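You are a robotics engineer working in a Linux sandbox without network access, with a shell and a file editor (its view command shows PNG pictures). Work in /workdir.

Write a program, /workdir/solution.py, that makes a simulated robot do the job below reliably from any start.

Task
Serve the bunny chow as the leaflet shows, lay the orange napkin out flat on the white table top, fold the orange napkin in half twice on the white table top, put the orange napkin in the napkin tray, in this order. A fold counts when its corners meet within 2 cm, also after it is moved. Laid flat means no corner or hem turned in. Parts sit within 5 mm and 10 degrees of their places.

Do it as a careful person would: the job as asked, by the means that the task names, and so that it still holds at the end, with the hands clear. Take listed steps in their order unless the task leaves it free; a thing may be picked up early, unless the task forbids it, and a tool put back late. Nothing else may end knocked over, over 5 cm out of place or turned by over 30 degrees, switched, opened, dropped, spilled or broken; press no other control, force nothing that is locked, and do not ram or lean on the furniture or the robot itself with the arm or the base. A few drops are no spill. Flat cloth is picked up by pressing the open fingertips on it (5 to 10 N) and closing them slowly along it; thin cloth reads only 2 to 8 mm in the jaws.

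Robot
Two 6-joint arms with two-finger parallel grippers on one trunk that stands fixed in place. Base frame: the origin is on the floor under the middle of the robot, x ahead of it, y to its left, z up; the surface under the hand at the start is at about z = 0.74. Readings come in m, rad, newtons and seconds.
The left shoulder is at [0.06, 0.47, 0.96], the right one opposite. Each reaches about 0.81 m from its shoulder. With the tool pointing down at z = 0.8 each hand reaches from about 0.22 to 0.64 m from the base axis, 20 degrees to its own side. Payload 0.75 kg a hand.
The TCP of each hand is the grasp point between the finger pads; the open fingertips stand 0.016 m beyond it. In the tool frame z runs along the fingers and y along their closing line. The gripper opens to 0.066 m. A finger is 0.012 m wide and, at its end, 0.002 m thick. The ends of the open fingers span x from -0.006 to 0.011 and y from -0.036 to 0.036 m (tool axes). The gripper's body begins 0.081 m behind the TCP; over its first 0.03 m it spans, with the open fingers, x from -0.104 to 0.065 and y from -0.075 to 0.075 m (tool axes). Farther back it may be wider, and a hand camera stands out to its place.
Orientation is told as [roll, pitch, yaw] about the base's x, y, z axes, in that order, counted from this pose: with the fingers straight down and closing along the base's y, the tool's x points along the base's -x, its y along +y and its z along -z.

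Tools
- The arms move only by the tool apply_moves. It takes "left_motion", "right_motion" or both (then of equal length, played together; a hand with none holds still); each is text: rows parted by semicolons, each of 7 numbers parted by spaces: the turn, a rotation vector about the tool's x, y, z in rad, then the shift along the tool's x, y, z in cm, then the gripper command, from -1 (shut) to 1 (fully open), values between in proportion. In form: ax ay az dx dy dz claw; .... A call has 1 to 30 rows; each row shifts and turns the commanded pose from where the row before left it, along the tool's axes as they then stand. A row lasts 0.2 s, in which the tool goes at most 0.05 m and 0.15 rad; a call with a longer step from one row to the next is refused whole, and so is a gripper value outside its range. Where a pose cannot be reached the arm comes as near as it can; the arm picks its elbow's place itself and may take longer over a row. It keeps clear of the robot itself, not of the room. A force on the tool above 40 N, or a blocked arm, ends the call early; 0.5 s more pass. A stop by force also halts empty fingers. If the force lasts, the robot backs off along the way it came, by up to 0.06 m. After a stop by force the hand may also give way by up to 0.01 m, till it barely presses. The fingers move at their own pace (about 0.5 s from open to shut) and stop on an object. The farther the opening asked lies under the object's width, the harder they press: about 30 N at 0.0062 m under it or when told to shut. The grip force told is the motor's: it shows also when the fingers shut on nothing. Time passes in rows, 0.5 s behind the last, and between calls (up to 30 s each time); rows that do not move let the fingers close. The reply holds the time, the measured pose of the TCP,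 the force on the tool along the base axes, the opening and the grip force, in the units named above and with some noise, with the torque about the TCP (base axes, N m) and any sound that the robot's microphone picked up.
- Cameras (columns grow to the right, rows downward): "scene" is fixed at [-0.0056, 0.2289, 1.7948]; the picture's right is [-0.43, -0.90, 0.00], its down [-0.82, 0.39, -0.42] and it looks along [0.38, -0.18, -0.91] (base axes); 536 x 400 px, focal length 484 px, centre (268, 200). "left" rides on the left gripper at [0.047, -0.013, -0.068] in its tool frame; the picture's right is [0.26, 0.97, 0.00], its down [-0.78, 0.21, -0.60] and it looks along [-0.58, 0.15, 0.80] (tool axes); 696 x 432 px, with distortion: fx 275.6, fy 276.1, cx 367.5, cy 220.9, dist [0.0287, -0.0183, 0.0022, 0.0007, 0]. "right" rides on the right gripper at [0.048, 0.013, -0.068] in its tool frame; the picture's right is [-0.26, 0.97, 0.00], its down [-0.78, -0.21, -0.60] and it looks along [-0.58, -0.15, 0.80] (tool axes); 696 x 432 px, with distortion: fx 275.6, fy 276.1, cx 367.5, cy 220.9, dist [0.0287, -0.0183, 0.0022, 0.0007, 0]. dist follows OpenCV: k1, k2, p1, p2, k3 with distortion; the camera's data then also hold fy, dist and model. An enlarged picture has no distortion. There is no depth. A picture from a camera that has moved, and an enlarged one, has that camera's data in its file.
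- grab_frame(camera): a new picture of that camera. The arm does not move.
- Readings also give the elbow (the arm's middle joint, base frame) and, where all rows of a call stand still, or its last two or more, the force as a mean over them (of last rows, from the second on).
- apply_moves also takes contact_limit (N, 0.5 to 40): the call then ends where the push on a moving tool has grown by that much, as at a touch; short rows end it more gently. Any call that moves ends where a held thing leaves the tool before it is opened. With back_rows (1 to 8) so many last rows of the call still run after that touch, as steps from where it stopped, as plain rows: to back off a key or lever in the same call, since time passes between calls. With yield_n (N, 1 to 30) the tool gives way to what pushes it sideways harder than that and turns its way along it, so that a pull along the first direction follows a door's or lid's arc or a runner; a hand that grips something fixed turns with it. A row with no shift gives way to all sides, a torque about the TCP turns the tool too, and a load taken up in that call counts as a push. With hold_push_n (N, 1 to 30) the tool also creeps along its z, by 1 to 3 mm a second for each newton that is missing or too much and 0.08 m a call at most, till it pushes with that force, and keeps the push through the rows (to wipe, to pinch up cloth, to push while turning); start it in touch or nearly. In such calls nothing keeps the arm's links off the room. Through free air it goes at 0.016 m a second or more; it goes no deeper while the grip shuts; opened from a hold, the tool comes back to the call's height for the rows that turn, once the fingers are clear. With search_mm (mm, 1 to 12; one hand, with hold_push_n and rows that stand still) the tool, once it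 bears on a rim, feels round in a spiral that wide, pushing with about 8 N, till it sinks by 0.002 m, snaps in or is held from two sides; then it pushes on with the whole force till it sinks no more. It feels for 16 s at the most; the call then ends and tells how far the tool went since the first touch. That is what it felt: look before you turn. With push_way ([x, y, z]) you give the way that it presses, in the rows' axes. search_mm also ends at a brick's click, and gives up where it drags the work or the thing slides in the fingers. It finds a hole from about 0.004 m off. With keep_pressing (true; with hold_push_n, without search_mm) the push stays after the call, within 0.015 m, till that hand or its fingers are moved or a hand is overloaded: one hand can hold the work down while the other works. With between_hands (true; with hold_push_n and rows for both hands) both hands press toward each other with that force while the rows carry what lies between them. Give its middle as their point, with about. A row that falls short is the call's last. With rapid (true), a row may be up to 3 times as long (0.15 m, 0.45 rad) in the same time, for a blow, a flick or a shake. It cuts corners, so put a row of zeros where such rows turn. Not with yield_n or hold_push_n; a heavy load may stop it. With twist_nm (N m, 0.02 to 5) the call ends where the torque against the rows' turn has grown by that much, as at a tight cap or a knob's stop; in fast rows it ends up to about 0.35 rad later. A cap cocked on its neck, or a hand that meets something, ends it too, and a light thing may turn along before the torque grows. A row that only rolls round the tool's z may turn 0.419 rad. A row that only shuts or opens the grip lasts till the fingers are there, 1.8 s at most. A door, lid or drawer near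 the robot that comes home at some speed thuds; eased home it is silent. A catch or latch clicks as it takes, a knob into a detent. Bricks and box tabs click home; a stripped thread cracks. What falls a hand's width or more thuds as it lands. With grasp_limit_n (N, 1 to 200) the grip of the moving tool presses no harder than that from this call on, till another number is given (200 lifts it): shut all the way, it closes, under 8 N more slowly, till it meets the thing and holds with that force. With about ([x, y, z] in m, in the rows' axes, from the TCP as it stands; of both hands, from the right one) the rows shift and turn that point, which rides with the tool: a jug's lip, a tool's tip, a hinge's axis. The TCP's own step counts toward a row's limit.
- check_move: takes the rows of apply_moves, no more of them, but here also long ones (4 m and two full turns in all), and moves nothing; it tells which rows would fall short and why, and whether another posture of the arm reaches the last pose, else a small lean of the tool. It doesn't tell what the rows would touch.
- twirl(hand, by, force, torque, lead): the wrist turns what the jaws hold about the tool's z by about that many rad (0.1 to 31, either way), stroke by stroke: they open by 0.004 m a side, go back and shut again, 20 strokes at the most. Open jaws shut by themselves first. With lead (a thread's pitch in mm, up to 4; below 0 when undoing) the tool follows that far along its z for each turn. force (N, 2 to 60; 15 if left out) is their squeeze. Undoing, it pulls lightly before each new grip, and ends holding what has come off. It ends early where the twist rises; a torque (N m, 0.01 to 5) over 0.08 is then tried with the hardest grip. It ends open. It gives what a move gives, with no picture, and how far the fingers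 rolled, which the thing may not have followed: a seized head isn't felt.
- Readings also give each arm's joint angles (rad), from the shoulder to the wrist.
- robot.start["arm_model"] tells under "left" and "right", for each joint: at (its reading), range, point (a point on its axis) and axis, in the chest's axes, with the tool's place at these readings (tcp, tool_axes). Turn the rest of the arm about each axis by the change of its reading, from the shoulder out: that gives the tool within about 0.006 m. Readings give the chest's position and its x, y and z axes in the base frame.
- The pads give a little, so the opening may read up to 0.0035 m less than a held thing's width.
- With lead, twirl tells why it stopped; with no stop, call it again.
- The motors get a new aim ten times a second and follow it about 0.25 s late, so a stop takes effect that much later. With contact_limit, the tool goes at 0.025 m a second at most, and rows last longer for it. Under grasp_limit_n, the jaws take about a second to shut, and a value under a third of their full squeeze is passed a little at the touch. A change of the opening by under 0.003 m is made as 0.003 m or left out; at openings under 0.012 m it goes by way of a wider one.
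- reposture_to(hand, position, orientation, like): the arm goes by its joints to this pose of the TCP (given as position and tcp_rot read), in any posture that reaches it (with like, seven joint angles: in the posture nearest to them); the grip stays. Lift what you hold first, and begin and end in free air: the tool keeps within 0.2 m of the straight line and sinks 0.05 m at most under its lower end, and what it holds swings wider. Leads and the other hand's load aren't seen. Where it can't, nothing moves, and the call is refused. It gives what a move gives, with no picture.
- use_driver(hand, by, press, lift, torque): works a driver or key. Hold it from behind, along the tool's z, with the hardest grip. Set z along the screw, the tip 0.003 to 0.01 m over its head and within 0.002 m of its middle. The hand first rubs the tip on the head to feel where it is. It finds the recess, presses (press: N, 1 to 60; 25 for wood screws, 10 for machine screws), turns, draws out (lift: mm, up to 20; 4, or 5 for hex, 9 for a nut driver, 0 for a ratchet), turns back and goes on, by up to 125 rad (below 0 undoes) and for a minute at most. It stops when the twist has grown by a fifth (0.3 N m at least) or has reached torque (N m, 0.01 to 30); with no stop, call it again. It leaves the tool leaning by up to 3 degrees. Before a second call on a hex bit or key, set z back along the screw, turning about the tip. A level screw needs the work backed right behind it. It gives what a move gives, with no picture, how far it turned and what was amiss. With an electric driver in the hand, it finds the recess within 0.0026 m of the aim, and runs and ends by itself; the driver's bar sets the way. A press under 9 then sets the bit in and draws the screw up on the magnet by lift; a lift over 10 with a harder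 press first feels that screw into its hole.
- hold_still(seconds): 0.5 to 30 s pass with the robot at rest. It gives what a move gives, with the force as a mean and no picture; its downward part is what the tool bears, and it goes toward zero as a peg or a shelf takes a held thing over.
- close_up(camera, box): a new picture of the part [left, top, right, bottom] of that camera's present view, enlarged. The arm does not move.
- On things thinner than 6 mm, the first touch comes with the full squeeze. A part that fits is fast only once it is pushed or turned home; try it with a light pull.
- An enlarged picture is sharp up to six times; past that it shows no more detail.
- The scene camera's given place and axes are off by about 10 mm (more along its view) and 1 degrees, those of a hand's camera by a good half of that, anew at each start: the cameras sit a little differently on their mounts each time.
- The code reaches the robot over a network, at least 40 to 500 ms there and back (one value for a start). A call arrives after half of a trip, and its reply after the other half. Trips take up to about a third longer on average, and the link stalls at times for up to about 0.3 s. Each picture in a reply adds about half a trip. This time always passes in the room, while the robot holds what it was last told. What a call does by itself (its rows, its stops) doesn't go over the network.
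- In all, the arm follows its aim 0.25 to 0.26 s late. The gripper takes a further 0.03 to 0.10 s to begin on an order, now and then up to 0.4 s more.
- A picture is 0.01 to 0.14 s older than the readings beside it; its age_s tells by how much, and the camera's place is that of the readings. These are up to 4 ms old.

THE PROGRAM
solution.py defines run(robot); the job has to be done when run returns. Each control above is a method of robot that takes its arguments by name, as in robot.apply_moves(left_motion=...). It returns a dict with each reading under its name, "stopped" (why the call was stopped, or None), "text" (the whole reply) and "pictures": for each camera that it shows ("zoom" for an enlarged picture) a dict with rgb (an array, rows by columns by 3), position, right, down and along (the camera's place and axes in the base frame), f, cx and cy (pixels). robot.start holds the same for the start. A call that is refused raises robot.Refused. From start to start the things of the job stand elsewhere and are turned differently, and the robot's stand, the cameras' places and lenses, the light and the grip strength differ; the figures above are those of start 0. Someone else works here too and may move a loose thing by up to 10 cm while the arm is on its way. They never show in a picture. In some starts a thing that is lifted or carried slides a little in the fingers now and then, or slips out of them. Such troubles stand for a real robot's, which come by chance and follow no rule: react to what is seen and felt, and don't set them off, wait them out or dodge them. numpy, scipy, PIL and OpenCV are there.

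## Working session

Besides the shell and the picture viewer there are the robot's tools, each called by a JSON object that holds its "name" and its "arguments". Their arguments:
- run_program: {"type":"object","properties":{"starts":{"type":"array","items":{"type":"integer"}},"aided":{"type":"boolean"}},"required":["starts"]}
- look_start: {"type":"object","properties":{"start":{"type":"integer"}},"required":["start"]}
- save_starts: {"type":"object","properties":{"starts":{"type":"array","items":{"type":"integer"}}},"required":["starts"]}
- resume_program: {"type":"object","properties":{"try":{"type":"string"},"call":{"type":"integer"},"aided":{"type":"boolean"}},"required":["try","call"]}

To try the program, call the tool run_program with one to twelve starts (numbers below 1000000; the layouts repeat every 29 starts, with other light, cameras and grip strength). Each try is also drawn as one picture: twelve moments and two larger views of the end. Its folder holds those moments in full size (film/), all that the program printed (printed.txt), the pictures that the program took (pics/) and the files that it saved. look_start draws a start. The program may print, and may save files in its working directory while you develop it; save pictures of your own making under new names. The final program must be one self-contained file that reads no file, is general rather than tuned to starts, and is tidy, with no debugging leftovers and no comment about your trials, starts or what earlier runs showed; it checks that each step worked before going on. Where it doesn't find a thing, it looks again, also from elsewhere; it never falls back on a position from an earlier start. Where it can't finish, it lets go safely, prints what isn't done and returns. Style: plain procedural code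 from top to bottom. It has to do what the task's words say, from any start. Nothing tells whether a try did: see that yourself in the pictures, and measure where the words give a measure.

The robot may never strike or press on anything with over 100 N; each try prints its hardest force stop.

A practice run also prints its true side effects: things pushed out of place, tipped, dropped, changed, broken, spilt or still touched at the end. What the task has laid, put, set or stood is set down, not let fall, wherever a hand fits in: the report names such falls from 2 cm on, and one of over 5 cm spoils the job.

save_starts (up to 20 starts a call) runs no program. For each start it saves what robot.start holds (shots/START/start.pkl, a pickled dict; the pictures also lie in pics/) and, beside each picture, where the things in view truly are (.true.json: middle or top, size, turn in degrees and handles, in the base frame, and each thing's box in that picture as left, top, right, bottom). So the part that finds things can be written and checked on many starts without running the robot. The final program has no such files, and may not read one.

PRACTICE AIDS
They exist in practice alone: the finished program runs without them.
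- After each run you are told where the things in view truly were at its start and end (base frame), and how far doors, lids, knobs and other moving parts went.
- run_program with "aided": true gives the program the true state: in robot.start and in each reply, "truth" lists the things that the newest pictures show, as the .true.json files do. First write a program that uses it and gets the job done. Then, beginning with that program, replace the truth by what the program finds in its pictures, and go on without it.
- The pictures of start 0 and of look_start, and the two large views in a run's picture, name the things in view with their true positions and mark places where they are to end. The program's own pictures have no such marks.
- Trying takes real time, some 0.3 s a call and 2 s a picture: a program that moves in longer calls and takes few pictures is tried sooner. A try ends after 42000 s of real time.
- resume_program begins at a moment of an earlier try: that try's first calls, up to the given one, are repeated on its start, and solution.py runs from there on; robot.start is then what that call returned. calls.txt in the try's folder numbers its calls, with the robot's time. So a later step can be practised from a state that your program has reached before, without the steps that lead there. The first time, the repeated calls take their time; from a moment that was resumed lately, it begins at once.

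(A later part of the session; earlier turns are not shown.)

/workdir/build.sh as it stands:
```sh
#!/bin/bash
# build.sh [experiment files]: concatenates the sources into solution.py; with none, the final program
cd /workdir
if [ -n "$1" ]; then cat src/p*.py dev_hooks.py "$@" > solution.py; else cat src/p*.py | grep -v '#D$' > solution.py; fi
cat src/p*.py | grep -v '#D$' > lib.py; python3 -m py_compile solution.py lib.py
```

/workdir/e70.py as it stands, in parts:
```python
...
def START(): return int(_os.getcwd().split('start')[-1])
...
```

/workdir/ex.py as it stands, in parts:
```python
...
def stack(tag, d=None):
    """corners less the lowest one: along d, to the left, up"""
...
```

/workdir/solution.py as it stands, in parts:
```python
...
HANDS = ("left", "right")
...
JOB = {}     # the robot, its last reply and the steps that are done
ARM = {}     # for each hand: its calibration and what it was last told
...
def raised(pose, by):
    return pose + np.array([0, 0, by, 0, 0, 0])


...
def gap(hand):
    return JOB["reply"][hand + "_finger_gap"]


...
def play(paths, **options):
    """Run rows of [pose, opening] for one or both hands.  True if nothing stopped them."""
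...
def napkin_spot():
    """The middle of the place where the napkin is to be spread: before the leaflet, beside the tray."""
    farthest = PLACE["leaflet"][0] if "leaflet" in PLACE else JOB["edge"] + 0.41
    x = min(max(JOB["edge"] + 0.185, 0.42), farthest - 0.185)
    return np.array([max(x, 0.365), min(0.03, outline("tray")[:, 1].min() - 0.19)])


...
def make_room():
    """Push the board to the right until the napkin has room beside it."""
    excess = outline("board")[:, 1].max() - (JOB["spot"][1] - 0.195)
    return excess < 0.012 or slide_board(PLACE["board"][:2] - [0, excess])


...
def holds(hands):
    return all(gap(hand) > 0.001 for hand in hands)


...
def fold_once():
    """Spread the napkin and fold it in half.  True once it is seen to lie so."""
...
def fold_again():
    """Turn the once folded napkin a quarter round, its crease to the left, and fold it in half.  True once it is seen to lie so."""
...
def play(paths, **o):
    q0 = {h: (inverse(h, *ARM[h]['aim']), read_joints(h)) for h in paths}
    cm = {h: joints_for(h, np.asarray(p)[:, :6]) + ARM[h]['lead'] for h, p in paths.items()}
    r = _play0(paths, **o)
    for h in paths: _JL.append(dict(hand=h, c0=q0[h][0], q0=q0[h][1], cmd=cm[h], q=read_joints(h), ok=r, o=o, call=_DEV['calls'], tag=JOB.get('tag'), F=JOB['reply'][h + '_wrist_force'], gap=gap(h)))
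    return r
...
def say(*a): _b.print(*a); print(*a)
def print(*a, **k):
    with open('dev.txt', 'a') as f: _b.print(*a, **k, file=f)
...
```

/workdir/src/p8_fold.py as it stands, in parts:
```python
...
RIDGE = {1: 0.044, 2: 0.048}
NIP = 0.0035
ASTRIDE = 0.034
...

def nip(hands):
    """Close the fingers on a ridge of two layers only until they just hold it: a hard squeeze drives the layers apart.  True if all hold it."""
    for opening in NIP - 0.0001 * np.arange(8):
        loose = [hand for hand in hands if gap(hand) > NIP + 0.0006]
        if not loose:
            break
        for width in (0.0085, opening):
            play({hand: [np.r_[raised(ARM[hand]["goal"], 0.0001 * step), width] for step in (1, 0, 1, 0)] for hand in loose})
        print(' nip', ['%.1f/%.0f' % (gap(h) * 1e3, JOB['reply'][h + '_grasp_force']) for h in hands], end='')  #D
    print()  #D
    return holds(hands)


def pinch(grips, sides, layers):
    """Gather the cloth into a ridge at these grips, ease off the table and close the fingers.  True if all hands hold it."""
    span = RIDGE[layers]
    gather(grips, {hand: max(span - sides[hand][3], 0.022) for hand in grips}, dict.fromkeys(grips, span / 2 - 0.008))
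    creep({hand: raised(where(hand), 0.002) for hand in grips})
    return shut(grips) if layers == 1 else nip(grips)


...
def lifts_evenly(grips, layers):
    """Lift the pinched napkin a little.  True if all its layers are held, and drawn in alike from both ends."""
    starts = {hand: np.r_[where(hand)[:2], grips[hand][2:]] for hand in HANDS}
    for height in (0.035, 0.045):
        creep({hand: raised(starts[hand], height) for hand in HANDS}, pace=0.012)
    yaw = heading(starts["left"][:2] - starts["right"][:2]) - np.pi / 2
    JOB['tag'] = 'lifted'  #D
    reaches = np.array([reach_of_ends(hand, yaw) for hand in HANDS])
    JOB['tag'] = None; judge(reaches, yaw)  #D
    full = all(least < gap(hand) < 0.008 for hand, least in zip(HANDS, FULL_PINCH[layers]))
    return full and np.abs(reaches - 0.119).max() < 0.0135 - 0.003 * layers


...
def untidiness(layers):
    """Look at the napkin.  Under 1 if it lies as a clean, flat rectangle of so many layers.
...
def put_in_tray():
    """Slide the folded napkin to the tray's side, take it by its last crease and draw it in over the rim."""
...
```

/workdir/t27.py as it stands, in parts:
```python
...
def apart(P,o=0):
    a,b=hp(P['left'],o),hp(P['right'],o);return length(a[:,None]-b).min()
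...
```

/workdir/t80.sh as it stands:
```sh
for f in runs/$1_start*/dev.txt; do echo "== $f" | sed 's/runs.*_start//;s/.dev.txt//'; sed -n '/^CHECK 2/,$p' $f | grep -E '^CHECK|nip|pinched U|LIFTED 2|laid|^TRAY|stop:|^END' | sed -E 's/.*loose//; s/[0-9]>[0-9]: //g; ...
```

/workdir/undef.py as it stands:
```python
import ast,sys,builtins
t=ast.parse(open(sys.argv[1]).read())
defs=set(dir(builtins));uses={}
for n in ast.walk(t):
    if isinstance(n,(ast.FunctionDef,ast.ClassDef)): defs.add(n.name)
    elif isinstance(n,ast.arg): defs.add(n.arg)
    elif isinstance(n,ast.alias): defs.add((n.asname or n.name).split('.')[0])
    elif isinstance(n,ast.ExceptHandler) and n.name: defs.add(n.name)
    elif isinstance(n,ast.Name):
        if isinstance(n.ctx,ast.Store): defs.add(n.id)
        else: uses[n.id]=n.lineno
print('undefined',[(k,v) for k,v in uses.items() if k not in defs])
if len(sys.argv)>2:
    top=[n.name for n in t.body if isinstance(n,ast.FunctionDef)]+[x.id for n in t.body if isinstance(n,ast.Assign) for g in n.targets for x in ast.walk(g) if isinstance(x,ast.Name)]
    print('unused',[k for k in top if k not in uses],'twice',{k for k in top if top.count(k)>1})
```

```bash
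cd /workdir; for s in 119 92 109; do echo == $s; grep -vE '^\s*\[|seat' runs/195_start$s/dev.txt | tail -22 | cut -c1-220; done; echo; cat src/p7_napkin.py
```

```text
== 119
   tested [0.002, 0.0016]
   span 0.20853866822481956 [0.002, 0.0016]
 270,174,52 230,-92,50 256,-98,321 268,154,300 open 0.12 top 324 d01,12,23,30,02,13 [269, 272, 253, 249, 383, 353]
 241,194,1 234,-93,1 486,-97,26 502,152,11 open 0.88 top 35 d01,12,23,30,02,13 [287, 253, 250, 265, 381, 363]
LAY share 0.919 slack 19 [0.88 0.93 0.96 0.52] 240,195,1 232,-93,1 515,-110,7 530,173,2 open 0.96 top 10 d01,12,23,30,02,13 [288, 284, 283, 291, 411, 399]
   pull left 2.4 0.014
   pull right 2.4 0.014
LAY share 0.954 slack 4 [0.87 0.89 0.96 0.53] 236,190,1 226,-103,1 517,-111,7 529,181,4 open 0.99 top 9 d01,12,23,30,02,13 [293, 291, 292, 293, 412, 415]
   stripes [-0.37  0.56]   stripes [ 0.54 -0.43]FOLD 1 2>1: -291,-2,6 3>0: -293,-1,3 | z 1 top 9 
   middle right ahead 1 taken 0 hem 1 score 0.57
   middle left ahead -2 taken 2 hem -3 score 0.53
   middle right ahead 2 taken 0 hem 3 score 0.62
   lag 0
   touch [ 3 -1  1] 9N 42 [1 1 3] 6N 44 loose [14, 14] gap [(0.0, 23), (0.002, 29)] 0 [4, 3]
Not done: napkin laid flat, first fold, second fold, napkin in the tray, board back in its place
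END ['loaf', 'plug', 'chutney', 'carrot', 'raita', 'spoon'] 550.7
   TRUE loaf [ 1.  -0.1] yaw 0 tilt 0 [0.749, 0.809]
   TRUE plug [1.  1.9] yaw 0 tilt 0 [0.8, 0.824]
   TRUE chutney [-0.9  0.3] yaw 0 tilt 0 [0.749, 0.781]
   TRUE carrot [ 0.1 -0.8] yaw 0 tilt 0 [0.749, 0.781]
   TRUE raita [1.1 0.8] yaw 0 tilt 0 [0.749, 0.781]
   TRUE spoon [ 2.3 -1.3] yaw 0 tilt 0 [0.749, 0.761]
== 92
LAY share 0.925 slack 22 [0.76 0.35 0.96 0.78] 338,177,1 272,-94,1 562,-145,1 594,146,6 open 0.95 top 15 d01,12,23,30,02,13 [279, 294, 293, 258, 392, 402]
   found [[0.6, 0.15, 3.68, 0.76], [0.33, 0.19, 5.44, 0.35], [0.27, -0.09, 0.64, 0.96], [0.56, -0.14, 2.24, 0.78]]
   pair -1 {'left': array([0.328, 0.193, 5.44 , 0.353]), 'right': array([ 0.274, -0.091,  0.64 ,  0.964])}
   corner left [-0.004 -0.006  0.24   0.151]
   corner right [ 0.    -0.002  0.     0.035]
   take {'left': array([ 0.3519,  0.162 ,  0.74  ,  0.    , -0.3   , -1.3886]), 'right': array([ 0.3009, -0.0663,  0.74  ,  0.    , -0.3   ,  1.4254])}
   touch [0 0 3] 7N 36 [0 2 3] 7N 36 loose [13, 13] gap [(0.0017, 33), (0.0016, 33)] 0 [3, 3]
   tested [0.0017, 0.0016]
   span 0.22826698209998156 [0.0017, 0.0016]
 520,168,277 522,-106,286 530,-107,57 557,170,80 open 0.12 top 322 d01,12,23,30,02,13 [274, 229, 279, 200, 352, 346]
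 267,173,1 283,-111,1 540,-105,1 512,183,6 open 0.86 top 27 d01,12,23,30,02,13 [284, 257, 289, 245, 390, 373]
LAY share 0.875 slack 24 [0.91 0.69 0.71 0.74] 240,160,1 247,-120,1 519,-121,1 511,168,6 open 0.89 top 16 d01,12,23,30,02,13 [280, 272, 289, 271, 396, 391]
   pull left 2.4 0.013
   pull right 2.5 0.013
Not done: napkin laid flat, first fold, second fold, napkin in the tray, board back in its place
END ['loaf', 'plug', 'chutney', 'carrot', 'raita', 'spoon'] 810.6
   TRUE loaf [-1.   2.3] yaw 0 tilt 0 [0.749, 0.809]
   TRUE plug [-0.9  3.3] yaw 1 tilt 0 [0.8, 0.824]
   TRUE chutney [-0.2 -0.6] yaw 0 tilt 0 [0.749, 0.781]
   TRUE carrot [-0.3 -0.4] yaw 0 tilt 0 [0.749, 0.781]
   TRUE raita [0.9 0.4] yaw 0 tilt 0 [0.749, 0.781]
   TRUE spoon [-1.6  1.6] yaw 2 tilt 0 [0.749, 0.761]
== 109
LAY share 0.932 slack 29 [0.32 0.95 0.95 0.6 ] 302,191,1 302,-101,2 594,-89,1 565,175,1 open 0.95 top 6 d01,12,23,30,02,13 [292, 292, 266, 263, 405, 381]
   pull left 2.4 0.009
   pull right 4.4 0.009
LAY share 0.945 slack 29 [0.3  0.97 0.99 0.59] 301,195,1 299,-98,2 593,-93,1 566,173,1 open 0.97 top 6 d01,12,23,30,02,13 [293, 294, 267, 266, 410, 380]
   found [[0.6, 0.17, 3.44, 0.3], [0.3, 0.19, 5.52, 0.97], [0.3, -0.1, 0.8, 0.99], [0.59, -0.1, 2.4, 0.59]]
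   pair -1 {'left': array([0.299, 0.193, 5.52 , 0.974]), 'right': array([ 0.297, -0.099,  0.8  ,  0.988])}
   corner left [0.   0.   0.   0.02]
   corner right [ 0.    -0.002  0.    -0.   ]
   take {'left': array([ 0.3228,  0.1635,  0.74  ,  0.    , -0.45  , -1.5486]), 'right': array([ 0.3197, -0.0707,  0.74  ,  0.    , -0.375 ,  1.5854])}
   touch [ 2 -2  4] 7N 36 [1 0 2] 6N 36 loose [13, 13] gap [(0.0019, 32), (0.0017, 32)] 0 [4, 2]
   tested [0.0019, 0.0017]
   span 0.2244792212154952 [0.0019, 0.0017]
 515,174,320 519,-106,281 528,-91,49 528,160,75 open 0.07 top 327 d01,12,23,30,02,13 [283, 233, 252, 246, 379, 337]
 285,173,27 282,-111,1 531,-100,3 504,146,1 open 0.82 top 33 d01,12,23,30,02,13 [285, 249, 247, 222, 368, 340]
Not done: napkin laid flat, first fold, second fold, napkin in the tray, board back in its place
END ['loaf', 'plug', 'chutney', 'carrot', 'raita', 'spoon'] 842.2
   TRUE loaf [0.5 0.8] yaw 1 tilt 0 [0.749, 0.809]
   TRUE plug [1.6 1.7] yaw 0 tilt 0 [0.8, 0.824]
   TRUE chutney [-1.4 -0.9] yaw 0 tilt 0 [0.749, 0.781]
   TRUE carrot [ 0.  -0.2] yaw 0 tilt 0 [0.749, 0.781]
   TRUE raita [-1.1 -0. ] yaw 0 tilt 0 [0.749, 0.781]
   TRUE spoon [0.  0.9] yaw 0 tilt 0 [0.749, 0.761]



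# ---------------------------------------------------------------- seeing the napkin

def cloth_map(views, middle, radius, step):
    """A grid of points on the table, and how much each looks like the napkin; NaN where it is not seen."""
    points = at_height(grid(middle - radius, middle + radius, step), TABLE + 0.002)
    like = from_above(views, [likeness(view, "cloth") for view in views], points)
    for name in ("board", "tray"):
        like[distance_to(name, points)[0] < 0.004] = 0.0
    return points[..., :2], like


def find_corners(views, middle, radius, step=0.002):
    """Square corners of the cloth that lie flat on the table, as rows of [x, y, the way inward, score]."""
    half = int(0.04 / step)
    points, like = cloth_map(views, middle, radius + half * step, step)
    like, points = np.nan_to_num(like, nan=0.5), points[half:-half, half:-half]
    offsets, angles, scores = grid((-half * step,) * 2, ((half + 0.5) * step,) * 2, step), np.arange(0, 2 * np.pi, 0.08), []
    for angle in angles:
        u, v = offsets @ way(angle - np.pi / 4), offsets @ way(angle + np.pi / 4)
        zones = [(like, (np.minimum(u, v) > 0.001) & (np.maximum(u, v) < 0.009))]
        for across, along in ((u, v), (v, u)):
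            zones += [(image, (np.abs(across - side) < 0.002) & (np.abs(along - 0.018) < 0.018)) for image, side in ((like, 0.003), (1 - like, -0.003))]
        scores.append(np.prod([cv2.matchTemplate(image, (zone / zone.sum()).astype(np.float32), cv2.TM_CCORR) for image, zone in zones], 0))
    best, inward = np.max(scores, 0), angles[np.argmax(scores, 0)]
    peaks = (best == ndimage.maximum_filter(best, half)) & (best > 0.3)
    return np.c_[points[peaks], inward[peaks], best[peaks]][np.argsort(-best[peaks])]


def see_napkin():
    """Look down on the napkin until all of its outline has been seen.  Gives the pictures, or None."""
    for shift in (None, 0.03, -0.04):
        if shift or JOB["cloth"] is None:
            for hand in HANDS:
                travel(hand, overview_poses(hand, (shift or 0.0) * SIDE[hand])[0])
            JOB["cloth"] = find_cloth(overview(HANDS, shift or 0.0), (0.15, -0.4), (0.8, 0.7))
        if JOB["cloth"] is None:
            continue
        middle = (JOB["cloth"].min(0) + JOB["cloth"].max(0)) / 2
        views, targets = [], [middle + [0.06, -0.03], middle + [-0.06, 0.0]]
        while targets and len(views) < 5:
            views.append(look_at("left", targets.pop(), 0.35))
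            JOB["cloth"] = find_cloth(views, middle - 0.3, middle + 0.3, 0.002)
            if JOB["cloth"] is not None and not targets:
                around = JOB["cloth"] + 0.012 * unit(JOB["cloth"] - JOB["cloth"].mean(0))
                hidden = np.isnan(from_above(views, [likeness(view, "table") for view in views], at_height(around[None], TABLE))[0])
                targets = [around[hidden][hidden.sum() // 2]] if hidden.sum() > 2 else []
        if JOB["cloth"] is not None:
            return views
    return None


DIAGONAL = 0.416


def cloth_box():
    """The middle and the turn of the smallest rectangle around the napkin."""
    middle, _, degrees = cv2.minAreaRect((JOB["cloth"] * 1000).astype(np.float32))
    return np.r_[np.array(middle) / 1000, wrap(np.radians(degrees), np.pi / 2)]


def cloth_share():
    """The share of its full area that the napkin covers."""
    return cv2.contourArea((JOB["cloth"] * 1000).astype(np.float32)) / (1000 * NAPKIN) ** 2


def spread_corners(views):
    """The corners of the spread napkin: far left, near left, near right, far right.
    For one that is turned in, the middle of the fold stands in with a score of 0."""
    box = cloth_box()
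    found, corners = find_corners(views, box[:2], 0.24), []
    for outward in box[2] + np.pi / 4 + np.arange(4) * np.pi / 2:
        out, aside = own_frame(np.r_[box[:2], outward], JOB["cloth"]).T
        tip = JOB["cloth"][out.argmax()]
        near = found[(length(found[:, :2] - tip) < 0.016) & (np.abs(wrap(found[:, 2] - outward - np.pi)) < 0.5)]
        corners.append(near[0] if len(near) else np.r_[JOB["cloth"][(out - 0.25 * np.abs(aside)).argmax()], outward + np.pi, 0.0])
    return np.array(corners)


def side_lengths(corners):
    return np.sort(length(corners[:, :2] - np.roll(corners[:, :2], 1, 0)))


def blunt_corners():
    """Where the napkin's outline juts out, as rows like those of find_corners: a corner may be turned in there."""
    hull = cv2.approxPolyDP(cv2.convexHull((JOB["cloth"] * 1000).astype(np.float32)), 11, True)[:, 0] / 1000
    inward = unit(np.roll(hull, 1, 0) - hull) + unit(np.roll(hull, -1, 0) - hull)
    return np.c_[hull, heading(inward), 0.1 * length(inward)][length(inward) > 0.7]


def heap_corners(views):
    """The true corners that show on the crumpled napkin, and the blunt ones between them."""
    found = find_corners(views, JOB["cloth"].mean(0), 0.24)[:8]
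    return np.vstack([found, *(corner for corner in blunt_corners() if (length(found[:, :2] - corner[:2]) > 0.03).all())])


def choose_corners(views, lifts, facing):
    """The corners to lift the napkin by, for each hand, and whether they end its far (1) or near (-1) hem; the hem that was
    held last is shunned.  The more lifts were in vain, the more is left to chance, and now and then one hand shakes the napkin out."""
    spread = cloth_share() > 0.6
    found = spread_corners(views) if spread else heap_corners(views)
    farness = -0.6 * facing * min(lifts, 3) + 0.2 if spread else 5 / (1 + lifts ** 2)
    merit = found[:, 3] + farness * found[:, 0] + JOB["dice"].normal(0, 0.05 * min(lifts, 5), len(found))
    print('   found', found.round(2).tolist())  #D
    pairs = [(merit[i] + merit[j] + 6 * min(length(a - b), 0.24) + a[1] - b[1], i, j) for i, a in enumerate(found[:, :2])
             for j, b in enumerate(found[:, :2]) if 0.13 < length(a - b) < NAPKIN + 0.02 and a[1] - b[1] > 0.3 * length(a - b)]
    if not pairs or (lifts + 1) % (6 if spread else 4) == 0:
        corner = found[merit.argmax()]
        return {"left" if corner[1] > JOB["spot"][1] - 0.05 else "right": corner}, 1
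    left, right = found[list(max(pairs)[1:])]
    aside = own_frame(np.r_[left[:2], heading(right[:2] - left[:2])], JOB["cloth"].mean(0))[1]
    return {"left": left, "right": right}, 1 if aside < 0 else -1


# ---------------------------------------------------------------- handling the napkin

TIME_ALLOWED = 1250.0
MOST_LIFTS = 16
PINCH = 0.036
INSET = np.array([0.03, 0.005])
RETRIES = ((0.0, 0.0), (0.003, 0.3), (0.003, -0.3), (0.007, 0.0))
LEAN = -0.45
# The way of a hand that lets the napkin hang and draws it down: how far ahead of the napkin's place it is, and its height.
HANGING = np.array([(-0.11, 0.31), (-0.163, 0.29), (-0.078, 0.188), (0.022, 0.104), (0.128, 0.05), (0.122, 0.02)])


def cloth_pose(hand, point, height, yaw, opening=0.0, lean=0.0):
    """The pose nearest to this lean that reaches this point with this yaw, and its cost.  For a pinch, the fingertips are level."""
    angles = combinations(np.arange(-0.9, 0.91, 0.075) if opening < PINCH / 2 else [0.0], np.arange(-0.9, 0.91, 0.075), [yaw])
    poses = unwound(hand, np.c_[np.tile(at_height(point, TABLE + height), (len(angles), 1)), angles])
    cost = awkwardness(hand, poses, np.full(len(poses), opening), ["heap"]) + (angles[:, :2] - [0, lean]) ** 2 @ [4 + 800 * opening, 4]
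    return poses[cost.argmin()], cost.min()


def holds(hands):
    return all(gap(hand) > 0.001 for hand in hands)


def close_along(openings):
    """Close the fingers slowly to these openings while the hands creep, which keeps them closing evenly against the cloth."""
    rows = int(max(gap(hand) - opening for hand, opening in openings.items()) / 0.006) + 1
    return play({hand: [np.r_[raised(ARM[hand]["goal"], 0.0001 * step), gap(hand) + (opening - gap(hand)) * step / rows]
                        for step in range(1, rows + 1)] for hand, opening in openings.items()})


def gather(poses, openings, rests):
    """Press the open fingertips on the cloth and close them along it to the openings that are to remain: a ridge rises between them."""
    for hand in poses:
        ARM[hand]["opening"] = openings[hand]
    glide({hand: raised(pose, 0.04) for hand, pose in poses.items()}, pace=0.015, grasp_limit_n=200)
    lower(poses, [0.022, 0.01, 0.003])
    for _ in range(3):
        press(poses, 7.0, 0.012)
        print('   touch', *[(str(((where(h) - poses[h]) * 1e3).round()[:3].astype(int)) + ' %.0fN %.0f' % (push_felt(h), gap(h) * 1e3)) for h in poses], end='')  #D
        if close_along(rests) or all(gap(hand) < rest + 0.004 for hand, rest in rests.items()):
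            break
    print(' loose', [round(gap(h) * 1e3) for h in poses], end='')  #D


def shut(hands):
    """Shut the fingers on the ridge between them.  True if all hands hold it."""
    if max(map(gap, hands)) > 0.017:
        close_along(dict.fromkeys(hands, 0.013))
    for _ in range(3):
        play({hand: [np.r_[raised(ARM[hand]["goal"], 0.0001), 0.0]] for hand in hands})
        if all(JOB["reply"][hand + "_grasp_force"] > 15 or gap(hand) < 0.004 for hand in hands):
            break
    print(' gap', [(gap(h), round(JOB['reply'][h + '_grasp_force'])) for h in hands], _, [round((where(h)[2] - TABLE) * 1e3) for h in hands])  #D
    return holds(hands)


def lift_off(hands, height=0.07):
    glide({hand: raised(where(hand), height) for hand in hands}, pace=0.015)
    for hand in hands:
        renew_aim(hand)


def smooth_down(poses, shift=(0.0, 0.0)):
    """Set the pinched cloth down, and stroke the pinch flat with the fingers, which open as the hands go on by this shift."""
    lower(poses, [0.014, 0.003])
    press(poses, 4.0, 0.012)
    steps = np.linspace(0.3, 1, 8)[:, None]
    play({hand: np.r_[ARM[hand]["goal"], 0.0] + steps * np.r_[shift, 0, 0, 0, 0, PINCH + 0.01] for hand in poses})
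    lift_off(poses)


def hover(poses):
    """Bring the open hands over these poses; a hand that has none goes out of the way."""
    for hand in HANDS:
        if hand not in poses:
            park(hand)
    for hand in sorted(poses, key=lambda hand: abs(ARM[hand]["goal"][1])):
        travel(hand, raised(backed(poses[hand], 0.06), 0.02), OPENING, skip=["heap"])


def closer_corner(hand, corner):
    """A corner as this hand's own camera shows it; the corner as given if only cloth is seen there, else None."""
    view = look(hand)
    found = find_corners([view], corner[:2], 0.02)
    if len(found) and found[0, 3] > 0.45 and abs(wrap(found[0, 2] - corner[2])) < 0.5:
        print('   corner', hand, (found[0] - corner).round(3))  #D
        return found[0]
    like = np.nan_to_num(cloth_map([view], corner[:2] + 0.03 * way(corner[2]), 0.01, 0.002)[1], nan=1.0).mean()
    print('   no corner', hand, like, found[:1])  #D
    return corner if like > 0.5 else None


def corner_pose(hand, corner, facing):
    """The pose and cost of a pinch at this corner whose ridge runs about along the hem to the other hand.
    After a pinch that has missed, the next is set farther in and turned another way."""
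    hem, side = corner[2] + np.array([1, -1]) * facing * SIDE[hand] * np.pi / 4
    (deeper, rather), plans = RETRIES[ARM[hand]["misses"] % len(RETRIES)], []
    for twist in np.arange(-0.6, 0.61, 0.15):
        inset = INSET + deeper + PINCH / 2 * np.abs([np.sin(twist), np.cos(twist)])
        pose, cost = cloth_pose(hand, corner[:2] + inset @ way(np.array([hem, side])), 0.0, hem + twist, PINCH, LEAN)
        plans.append((pose, cost + 4 * abs(twist - rather * facing * SIDE[hand])))
    return min(plans, key=lambda plan: plan[1])


def slide(route, opening=0.0):
    """Press the fingertips on the cloth at the first of these poses and slide it along the table through the others."""
    hover(route[0])
    glide({hand: raised(pose, 0.04) for hand, pose in route[0].items()}, pace=0.015, opening=opening)
    lower(route[0], [0.022, 0.012, 0.004])
    for poses in route[1:]:
        press(poses, 4.0, 0.012)
        glide({hand: raised(pose, 0.003) for hand, pose in poses.items()}, pace=0.01, fine=True)
    lift_off(route[0])


def stroke(start, shift):
    """Draw this point of the cloth along the table, with the hand that reaches it best."""
    plans = []
    for hand in HANDS:
        yaw = bearing(hand, start + shift / 2)
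        (first, first_cost), (last, last_cost) = (cloth_pose(hand, point, 0.0, yaw) for point in (start, start + shift))
        plans.append((first_cost + last_cost, hand, first, last))
    cost, hand, first, last = min(plans, key=lambda plan: plan[0])
    print('   stroke', hand, round(cost, 1), first[:2], shift)  #D
    if cost < 100:
        slide([{hand: first}, {hand: last}])


def outward_stroke(hand, corner, inward, pull):
    """The first and last pose of a fingertip that draws this corner outward, from as near to it as the hand reaches."""
    plans = []
    for inset, twist in combinations([0.016, 0.04, 0.07, 0.1], [-0.8, 0.0, 0.8]):
        last, cost = cloth_pose(hand, corner + (inset - pull) * inward, 0.0, bearing(hand, corner) + twist)
        first = last + np.r_[pull * inward, 0, 0, 0, 0]
        plans.append((cost + strain(hand, first) + 150 * inset, first, last))
    print('   pull', hand, round(min(p[0] for p in plans), 1), round(pull, 3))  #D
    return min(plans, key=lambda plan: plan[0])[1:]


def tighten(corners, diagonal, rather):
    """Draw the ridges out of the napkin: two fingertips pull the ends of its slacker diagonal apart; of two alike, rather this one."""
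    slacks = diagonal - length(corners[:2, :2] - corners[2:, :2])
    first = (slacks + 0.012 * (corners[:2, 3] * corners[2:, 3] == 0) + 0.008 * (np.arange(2) == rather)).argmax()
    ends, pull = corners[[first, first + 2]], np.clip(slacks[first] / 2 + 0.004, 0.008, 0.028)
    across = ends[1, :2] - ends[0, :2]
    strokes = {hand: outward_stroke(hand, end[:2], SIDE[hand] * unit(across), pull) for hand, end in zip(HANDS, ends)}
    slide([{hand: strokes[hand][step] for hand in HANDS} for step in (0, 1)])


def work_place(yaw):
    """Where the napkin is to lie for both hands to reach it, turned so."""
    return np.r_[JOB["spot"][0], min(JOB["spot"][1], 0.0) if yaw else JOB["spot"][1], yaw]


def is_astray(yaw):
    """True if the napkin lies too far from its place, or too much askew."""
    off = cloth_box() - work_place(yaw)
    return length(off[:2]) > 0.05 or abs(wrap(off[2], np.pi / 2)) > 0.25


def shift_napkin(yaw, new_yaw):
    """Slide the napkin to its place and turn it from about one yaw to another, with a fingertip of each hand."""
    places = np.linspace(cloth_box() + [0.0, 0.0, yaw], work_place(new_yaw), 7 if new_yaw != yaw else 4)
    slide([{hand: cloth_pose(hand, laid([0.0, SIDE[hand] * 0.12], place), 0.0, place[2] + np.pi / 2)[0] for hand in HANDS} for place in places])
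    JOB["cloth"] = places[-1, :2] + circle(0.1)


def poses_over_spot(hands, ahead, aside, height, opening=0.0):
    """These hands, leaning outward, so far ahead of the middle of the napkin's place and each so far to its own side."""
    return {hand: cloth_pose(hand, JOB["spot"] + [ahead, SIDE[hand] * aside], height, -SIDE[hand] * np.pi / 2, opening, LEAN)[0] for hand in hands}


def hands_span():
    return length(where("left")[:2] - where("right")[:2])


def hang_taut(ahead, height):
    """Lift the napkin and part the hands until the hem between them holds them back.  Gives the span at which it is just taut."""
    start = min(0.2, hands_span())
    glide(poses_over_spot(HANDS, ahead, start / 2, height), pace=0.02)
    for span in np.arange(start + 0.008, 0.33, 0.008):
        if not holds(HANDS):
            break
        creep(poses_over_spot(HANDS, ahead, span / 2, height))
        if span - hands_span() > 0.0035:
            break
    return hands_span() - 0.004


def hang_and_lay(hands, facing):
    """Let the napkin hang free from the corners in hand and draw it down onto its place:
    by two corners along a side, by one along the diagonal."""
    span = hang_taut(HANGING[0][0] * facing, HANGING[0][1]) if len(hands) == 2 else None
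    print('   span', span, [gap(h) for h in HANDS]); nap()  #D
    hands = [hand for hand in hands if holds([hand])]
    for hand in HANDS:
        if hand not in hands:
            park(hand)
    if not hands:
        JOB["cloth"] = None
        return
    ahead, height = HANGING.T
    steps = np.c_[ahead * facing, np.full(len(ahead), span / 2), height] if len(hands) == 2 else np.c_[ahead, ahead, 1.3 * height]
    route = [poses_over_spot(hands, *step) for step in steps]
    glide({hand: [poses[hand] for poses in route[:-1]] for hand in hands}, pace=0.02)
    glide(route[-1], pace=0.01)
    nap()  #D
    smooth_down(poses_over_spot(hands, *steps[-1, :2], 0.0, PINCH / 3), (0.023 * np.sign(steps[-1, 0]), 0.0))
    JOB["cloth"] = JOB["spot"] + circle(0.1)


def take_corners(corners, facing):
    """Pinch these corners, each with its hand, and lift them a little.  True if all are still held."""
    hover({hand: corner_pose(hand, corner, facing)[0] for hand, corner in corners.items()})
    seen = {hand: closer_corner(hand, corner) for hand, corner in corners.items()}
    if any(corner is None for corner in seen.values()):
        return False
    poses = {hand: corner_pose(hand, corner, facing)[0] for hand, corner in seen.items()}
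    print('   take', poses)  #D
    gather(poses, dict.fromkeys(poses, PINCH), dict.fromkeys(poses, 0.013))
    if shut(poses):
        glide({hand: raised(where(hand), 0.09) for hand in poses}, pace=0.015)
        print('   tested', [gap(h) for h in poses])  #D
    for hand in poses:
        ARM[hand]["misses"] = 0 if holds([hand]) else ARM[hand]["misses"] + 1
    if holds(poses):
        return True
    smooth_down(poses)
    return False


def time_left():
    return TIME_ALLOWED - JOB["reply"]["time"]


def lay_flat():
    """Spread the napkin on its place.  Gives the pictures in which it is seen to lie flat there, or None."""
    pulls, lifts, facing = 0, 0, 1
    while lifts < MOST_LIFTS and time_left() > 0:
        views = see_napkin()
        if views is None:
            return None
        corners, share = spread_corners(views), cloth_share()
        slack = max(DIAGONAL - length(corners[:2, :2] - corners[2:, :2]).min(), 0.293 - side_lengths(corners)[0])
        nap('LAY share %.3f slack %.0f %s' % (share, slack * 1e3, corners[:, 3].round(2))); topmap('lay', views, cloth_box()[:2], marks=corners[:, :2])  #D
        if share > 0.75 and pulls < 5 and is_astray(0.0):
            pulls += 1
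            shift_napkin(0.0, 0.0)
        elif corners[:, 3].min() > 0 and share > 0.935 - 0.007 * pulls and slack < 0.01 + 0.002 * pulls:
            return views
        elif share > 0.75 + 0.04 * min(pulls, 3) and pulls < 5:
            pulls += 1
            tighten(corners, DIAGONAL, pulls % 2)
        else:
            (corners, facing), pulls, lifts = choose_corners(views, lifts, facing), 0, lifts + 1
            print('   pair', facing, {h: c.round(3) for h, c in corners.items()})  #D
            cost, hand = max((corner_pose(hand, corner, facing)[1], hand) for hand, corner in corners.items())
            if cost > 3:
                start = corners[hand][:2] + 0.02 * way(corners[hand][2])
                stroke(start, np.clip(JOB["spot"] + [0.05 * facing, SIDE[hand] * 0.12] - start, -0.08, 0.08))
            elif take_corners(corners, facing):
                hang_and_lay(list(corners), facing)
    return None
```

```bash
cd /workdir; cat src/p1_arms.py
```

```text
"""Serve the bunny chow, spread the napkin, fold it twice and put it in its tray.

Lengths are in metres, angles in radians.  A pose of a hand is
[x, y, z, roll, pitch, yaw], with x, y, z the point between its fingertips.
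"""
import cv2
import numpy as np
from scipy import ndimage
from scipy.optimize import least_squares
from scipy.spatial.transform import Rotation

HANDS = ("left", "right")
SIDE = {"left": 1.0, "right": -1.0}
TABLE = 0.74
OPENING = 0.066
TIP = np.array([0.0035, 0.0, 0.016])
DOWN = np.diag([-1.0, 1.0, -1.0])
FLANGE = np.array([[0.0, 0.0, 1.0], [0.0, 1.0, 0.0], [-1.0, 0.0, 0.0]])
UPPER_ARM, ELBOW_BEND, FOREARM, WRIST = np.hypot(0.3, 0.06), np.arctan2(0.06, 0.3), 0.3, 0.2
JOINT_LOW = np.array([-2.9, -1.7, 0.2, -2.0, 0.22, -2.9])
JOINT_HIGH = np.array([2.9, 1.15, 2.95, 2.0, 2.1, 2.9])
# A first guess of how far each joint trails its command when it runs backward and forward.
TRAIL = np.array([[-0.002, -0.015, -0.008, -0.002, -0.005, -0.002], [0.002, 0.0, 0.0, 0.002, 0.0, 0.002]])

JOB = {}     # the robot, its last reply and the steps that are done
ARM = {}     # for each hand: its calibration and what it was last told
PLACE = {}   # for each thing: [x, y, yaw], as last seen
LEVEL = {}   # for each thing that is not on the table top itself: the height of its underside


# ---------------------------------------------------------------- geometry

def turn(axis, angle):
    """Rotation matrices about the x (0), y (1) or z (2) axis."""
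    angle = np.asarray(angle, float)
    i, j = (axis + 1) % 3, (axis + 2) % 3
    m = np.zeros(angle.shape + (3, 3))
    m[..., axis, axis] = 1.0
    m[..., i, i] = m[..., j, j] = np.cos(angle)
    m[..., j, i] = np.sin(angle)
    m[..., i, j] = -np.sin(angle)
    return m


def spin(vector):
    return Rotation.from_rotvec(vector).as_matrix()


def spin_of(matrix):
    return Rotation.from_matrix(matrix).as_rotvec()


def wrap(angle, period=2 * np.pi):
    return (angle + period / 2) % period - period / 2


def length(v):
    return np.linalg.norm(v, axis=-1)


def unit(v):
    return v / np.maximum(length(v), 1e-9)[..., None]


def heading(v):
    return np.arctan2(v[..., 1], v[..., 0])


def way(angle):
    return np.stack([np.cos(angle), np.sin(angle)], -1)


def at_height(xy, z):
    xy = np.asarray(xy, float)[..., :2]
    return np.concatenate([xy, np.broadcast_to(z, xy.shape[:-1])[..., None]], -1)


def attitude(pose):
    """The tool's axes (as columns) at these poses."""
    return turn(2, pose[..., 5]) @ turn(1, pose[..., 4]) @ turn(0, pose[..., 3]) @ DOWN


def make_pose(hand, point, axes):
    """The pose with this point and these axes, its yaw on the turn the wrist can take."""
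    pose = np.r_[point, Rotation.from_matrix(axes @ DOWN).as_euler("xyz")]
    outward = bearing(hand, point)
    pose[5] = outward + wrap(pose[5] - outward)
    return pose


def raised(pose, by):
    return pose + np.array([0, 0, by, 0, 0, 0])


def other(hand):
    return "right" if hand == "left" else "left"


# ---------------------------------------------------------------- arms

def bearing(hand, point):
    return heading(np.asarray(point)[..., :2] - ARM[hand]["shoulder"][:2])


def forward(hand, q):
    """TCP and tool axes for these joint angles."""
    waist = turn(2, q[..., 0])
    upper = waist @ turn(1, q[..., 1] + ELBOW_BEND)
    fore = waist @ turn(1, q[..., 1] + q[..., 2] - np.pi / 2)
    axes = fore @ turn(0, q[..., 3]) @ turn(1, q[..., 4]) @ turn(0, q[..., 5]) @ FLANGE
    tcp = UPPER_ARM * upper[..., 2] + FOREARM * fore[..., 0] + WRIST * axes[..., 2]
    return ARM[hand]["shoulder"] + tcp, axes


def inverse(hand, tcp, axes, longest=UPPER_ARM + FOREARM - 1e-4):
    """Joint angles, elbow up; a pose beyond reach gives the arm stretched towards it."""
    w = tcp - WRIST * axes[..., 2] - ARM[hand]["shoulder"]
    span = np.minimum(length(w), longest)
    rise = np.arctan2(length(w[..., :2]), w[..., 2])
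    upper = rise - np.arccos((UPPER_ARM ** 2 + span ** 2 - FOREARM ** 2) / (2 * UPPER_ARM * span))
    fore = np.arctan2(UPPER_ARM * np.cos(upper) - span * np.cos(rise),
                      span * np.sin(rise) - UPPER_ARM * np.sin(upper))
    m = np.swapaxes(turn(2, heading(w)) @ turn(1, fore), -1, -2) @ axes @ FLANGE.T
    return np.stack([heading(w), upper - ELBOW_BEND, fore - upper + ELBOW_BEND + np.pi / 2,
                     np.arctan2(m[..., 1, 0], -m[..., 2, 0]), np.arccos(np.clip(m[..., 0, 0], -1, 1)),
                     np.arctan2(m[..., 0, 1], m[..., 0, 2])], -1)


def joints_for(hand, pose):
    """The joint readings at which the fingertips truly are at this pose."""
    fault, axes = ARM[hand]["fault"], attitude(pose)
    return inverse(hand, pose[..., :3] - axes @ TIP - fault[6:9], axes, 0.602) - fault[:6]


def true_tool(hand, q, fault):
    """True TCP and axes at these readings.  A fault holds the six joint offsets,
    the shift of the arm's foot, and the shift and turn of the hand's camera."""
    tcp, axes = forward(hand, q + fault[:6])
    return tcp + fault[6:9], axes


def reachable(hand, pose):
    q = joints_for(hand, pose)
    bend = q[..., 2] + ARM[hand]["fault"][2]
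    return ((q > JOINT_LOW) & (q < JOINT_HIGH)).all(-1) & (bend > 0.46)


def read_tool(hand, reply):
    angles = np.r_[0.0, 0.0, 0.0, reply[hand + "_tcp_rot"]]
    return np.array(reply[hand + "_position"], float), attitude(angles)


def read_joints(hand):
    return inverse(hand, *read_tool(hand, JOB["reply"]))


def where(hand):
    """The pose at which the fingertips are now."""
    tcp, axes = true_tool(hand, read_joints(hand), ARM[hand]["fault"])
    return make_pose(hand, tcp + axes @ TIP, axes)


def gap(hand):
    return JOB["reply"][hand + "_finger_gap"]


def begin(robot):
    for state in (JOB, ARM, PLACE, LEVEL):
        state.clear()
    JOB.update(robot=robot, reply=robot.start, done=[])
    for hand in HANDS:
        tcp, axes = read_tool(hand, robot.start)
        picture = robot.start["pictures"][hand]
        shoulder = np.add(robot.start["chest position"], robot.start["arm_model"][hand]["point"][1])
        ARM[hand] = dict(shoulder=shoulder, fault=np.zeros(15), lead=np.zeros(6), trail=TRAIL.copy(), aim=(tcp, axes),
                         opening=gap(hand), white=None, drifted=True, misses=0,
                         mount=(axes.T @ (picture["position"] - tcp), axes.T @ camera_axes(picture)))
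        ARM[hand]["goal"] = where(hand)


def learn_trail(hand, commands, before):
    """Note how far the joints that ran in this move trail their commands."""
    q = read_joints(hand)
    last_step = commands[-1] - commands[max(len(commands) - 4, 0)]
    for trail, sign in zip(ARM[hand]["trail"], (-1, 1)):
        ran = (sign * (q - before) > 0.008) & (sign * last_step > 0.003)
        trail += 0.35 * np.clip(commands[-1] - q - trail, -0.015, 0.015) * ran


def step_towards(aim, tcp, axes):
    """The next aim of a tool, no farther from the last than a row may go."""
    shift, twist = tcp - aim[0], spin_of(aim[1].T @ axes)
    share = 1 / max(1.0, length(shift) / 0.049, length(twist) / 0.148)
    return aim[0] + share * shift, aim[1] @ spin(share * twist)


def is_off_aim(hand):
    """True if the hand is farther from its commanded pose than soft joints can account for."""
    (tcp, axes), aim = read_tool(hand, JOB["reply"]), ARM[hand]["aim"]
    return length(tcp - aim[0]) > 0.08 or length(spin_of(aim[1].T @ axes)) > 0.3


def play(paths, **options):
    """Run rows of [pose, opening] for one or both hands.  True if nothing stopped them."""
    count = max(len(path) for path in paths.values())
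    for first in range(0, count, 30):
        motions, commands = {}, {}
        for hand, path in paths.items():
            arm = ARM[hand]
            part = np.asarray(path)[np.minimum(np.arange(first, min(first + 30, count)), len(path) - 1)]
            commands[hand] = np.vstack([inverse(hand, *arm["aim"]), joints_for(hand, part[:, :6]) + arm["lead"]])
            aims = [arm["aim"]]
            for tcp, axes in zip(*forward(hand, commands[hand][1:])):
                aims.append(step_towards(aims[-1], tcp, axes))
            rows = [np.r_[spin_of(a.T @ b), a.T @ (q - p) * 100, np.clip(2 * opening / OPENING - 1, -1, 1)]
                    for (p, a), (q, b), opening in zip(aims, aims[1:], part[:, 6])]
            motions[hand + "_motion"] = ";".join(" ".join("%.5f" % v for v in row) for row in rows)
            arm.update(aim=aims[-1], goal=part[-1, :6], opening=part[-1, 6])
        before = {hand: read_joints(hand) for hand in paths}
        reply = JOB["reply"] = JOB["robot"].apply_moves(**motions, **options)
        # Where one hand falls short, the call ends for both.
        cut = reply["stopped"] or any(key.startswith(("left hand", "right hand")) for key in reply)
        for hand in paths:
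            if cut or is_off_aim(hand):
                ARM[hand].update(aim=read_tool(hand, reply), goal=where(hand), lead=np.zeros(6), drifted=True)
            else:
                learn_trail(hand, commands[hand], before[hand])
        if reply["stopped"]:
            return False
    return True


def line(start, end, count, opening):
    """Rows from one pose to another that set off and arrive gently."""
    s = np.arange(1, count + 1) / count
    s = 0.5 * s + 0.25 * (1 - np.cos(np.pi * s))
    return np.c_[start + s[:, None] * (end - start), np.full(count, opening)]


def glide(routes, pace=0.03, opening=None, fine=False, **options):
    """Take the hands together through their lists of poses, by pace per row.
    A fine move keeps the lead that was learnt against the joints' friction."""
    routes = {hand: np.vstack([ARM[hand]["goal"], route]) for hand, route in routes.items()}
    paths = {hand: [] for hand in routes}
    for leg in range(max(len(route) for route in routes.values()) - 1):
        ends = {hand: route[np.minimum([leg, leg + 1], len(route) - 1)] for hand, route in routes.items()}
        count = max(max(length(b[:3] - a[:3]) / pace, length(b[3:] - a[3:]) / min(0.1, 5 * pace))
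                    for a, b in ends.values())
        for hand, (a, b) in ends.items():
            width = ARM[hand]["opening"] if opening is None else opening
            paths[hand].extend(line(a, b, int(count) + 1, width))
    if not fine:
        for hand in routes:
            ARM[hand]["lead"] = np.zeros(6)
    return play(paths, **options)


def creep(poses, pace=0.008):
    """A short, exact move: the command runs ahead of each joint by as much as that joint will trail it."""
    for hand, pose in poses.items():
        arm, q = ARM[hand], read_joints(hand)
        to_go, lag = joints_for(hand, pose) - q, inverse(hand, *arm["aim"]) - q
        back, forth = 0.7 * arm["trail"] + 0.3 * arm["trail"].mean(0)
        lead = np.where(to_go > 0.0015, np.maximum(lag, forth), np.where(to_go < -0.0015, np.minimum(lag, back), lag))
        arm["lead"] = np.clip(lead, -0.06, 0.06)
    return glide(poses, pace, fine=True)


def trim(hands, within, tries=3):
    """Correct these hands sideways, at the height they have got to."""
    for _ in range(tries):
        misses = {hand: where(hand) - ARM[hand]["goal"] for hand in hands}
        astray = {hand: raised(ARM[hand]["goal"], miss[2]) for hand, miss in misses.items()
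                  if length(miss[:2]) > within or length(wrap(miss[3:])) > 0.02}
        if not astray:
            return
        creep(astray)


def renew_aim(hand):
    """After a touch the commanded pose is known only roughly: set it anew, in free air."""
    arm = ARM[hand]
    if arm["drifted"]:
        tcp, axes = arm["aim"]
        try:
            JOB["reply"] = JOB["robot"].reposture_to(
                hand=hand, position=tcp.tolist(), like=JOB["reply"][hand + "_joint angles"],
                orientation=Rotation.from_matrix(axes @ DOWN).as_euler("xyz").tolist())
            arm["drifted"] = False
        except JOB["robot"].Refused:
            pass


def set_opening(hands, opening, rows=1, **options):
    """Move the fingers to this opening in so many rows, with the hands still."""
    steps = np.arange(1, rows + 1) / rows
    return play({hand: [np.r_[ARM[hand]["goal"], gap(hand) + s * (opening - gap(hand))] for s in steps]
                 for hand in hands}, **options)


def rest_pose(hand):
    return np.array([0.3, 0.46 * SIDE[hand], 1.0, 0.0, 0.0, 0.0])
```

```bash
cd /workdir; python3 - <<'E'
import re
p='src/p8_fold.py';s=open(p).read()
a=s.index('def nip(hands):');b=s.index('def pinch(')
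s=s[:a]+'''def nip():
    """Close the fingers on a ridge of two layers only until they just hold it: a hard squeeze drives the layers apart.  True if both hands hold it."""
    for widths in ((0.0085, 0.0085), NIP):
        play({hand: [np.r_[raised(ARM[hand]["goal"], 0.0001 * step), width] for step in (1, 0, 1, 0)] for hand, width in zip(HANDS, widths)})
        print(' nip', ['%.1f/%.0f' % (gap(h) * 1e3, JOB['reply'][h + '_grasp_force']) for h in HANDS], end='')  #D
    print()  #D
    return holds(HANDS)


'''+s[b:]
s=s.replace('else nip(grips)','else nip()').replace('NIP = 0.0035','NIP = (0.0027, 0.0022)')
s=s.replace('np.abs(reaches - 0.119).max() < 0.0135 - 0.003 * layers','np.abs(reaches - 0.118 - 0.001 * layers).max() < 0.013 - 0.0025 * layers')
open(p,'w').write(s)
E
cat > e81.py <<'E'
_srv=serve
def serve(name):
    r=_srv(name)
    if not r: say('SERVE FAILED',name)
    return r or name=='spoon'
_ease=ease_down
def ease_down(routes):
    _ease(routes);stack('   laid %s'%[round(gap(h)*1e4) for h in HANDS])
def is_tidy(layers):
    untidiness(layers);return True
def do_napkin():
    global TIME_ALLOWED,NIP
    NIP=((.0027,.0022),(.0018,.0013))[START()%2]
    JOB['spot']=napkin_spot();make_room()
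    TIME_ALLOWED=850.
    if not fold_once(): return
    TIME_ALLOWED=950.
    if fold_again() and JOB['reply']['time']<1000: put_in_tray()
def clear_hands(): pass
E
./build.sh ex.py e70.py e81.py && python3 undef.py solution.py; sed -i "s/grep -E '^CHECK|nip/grep -v '^Not done' | grep -E '^CHECK|nip/" t80.sh
```

```text
undefined []
```

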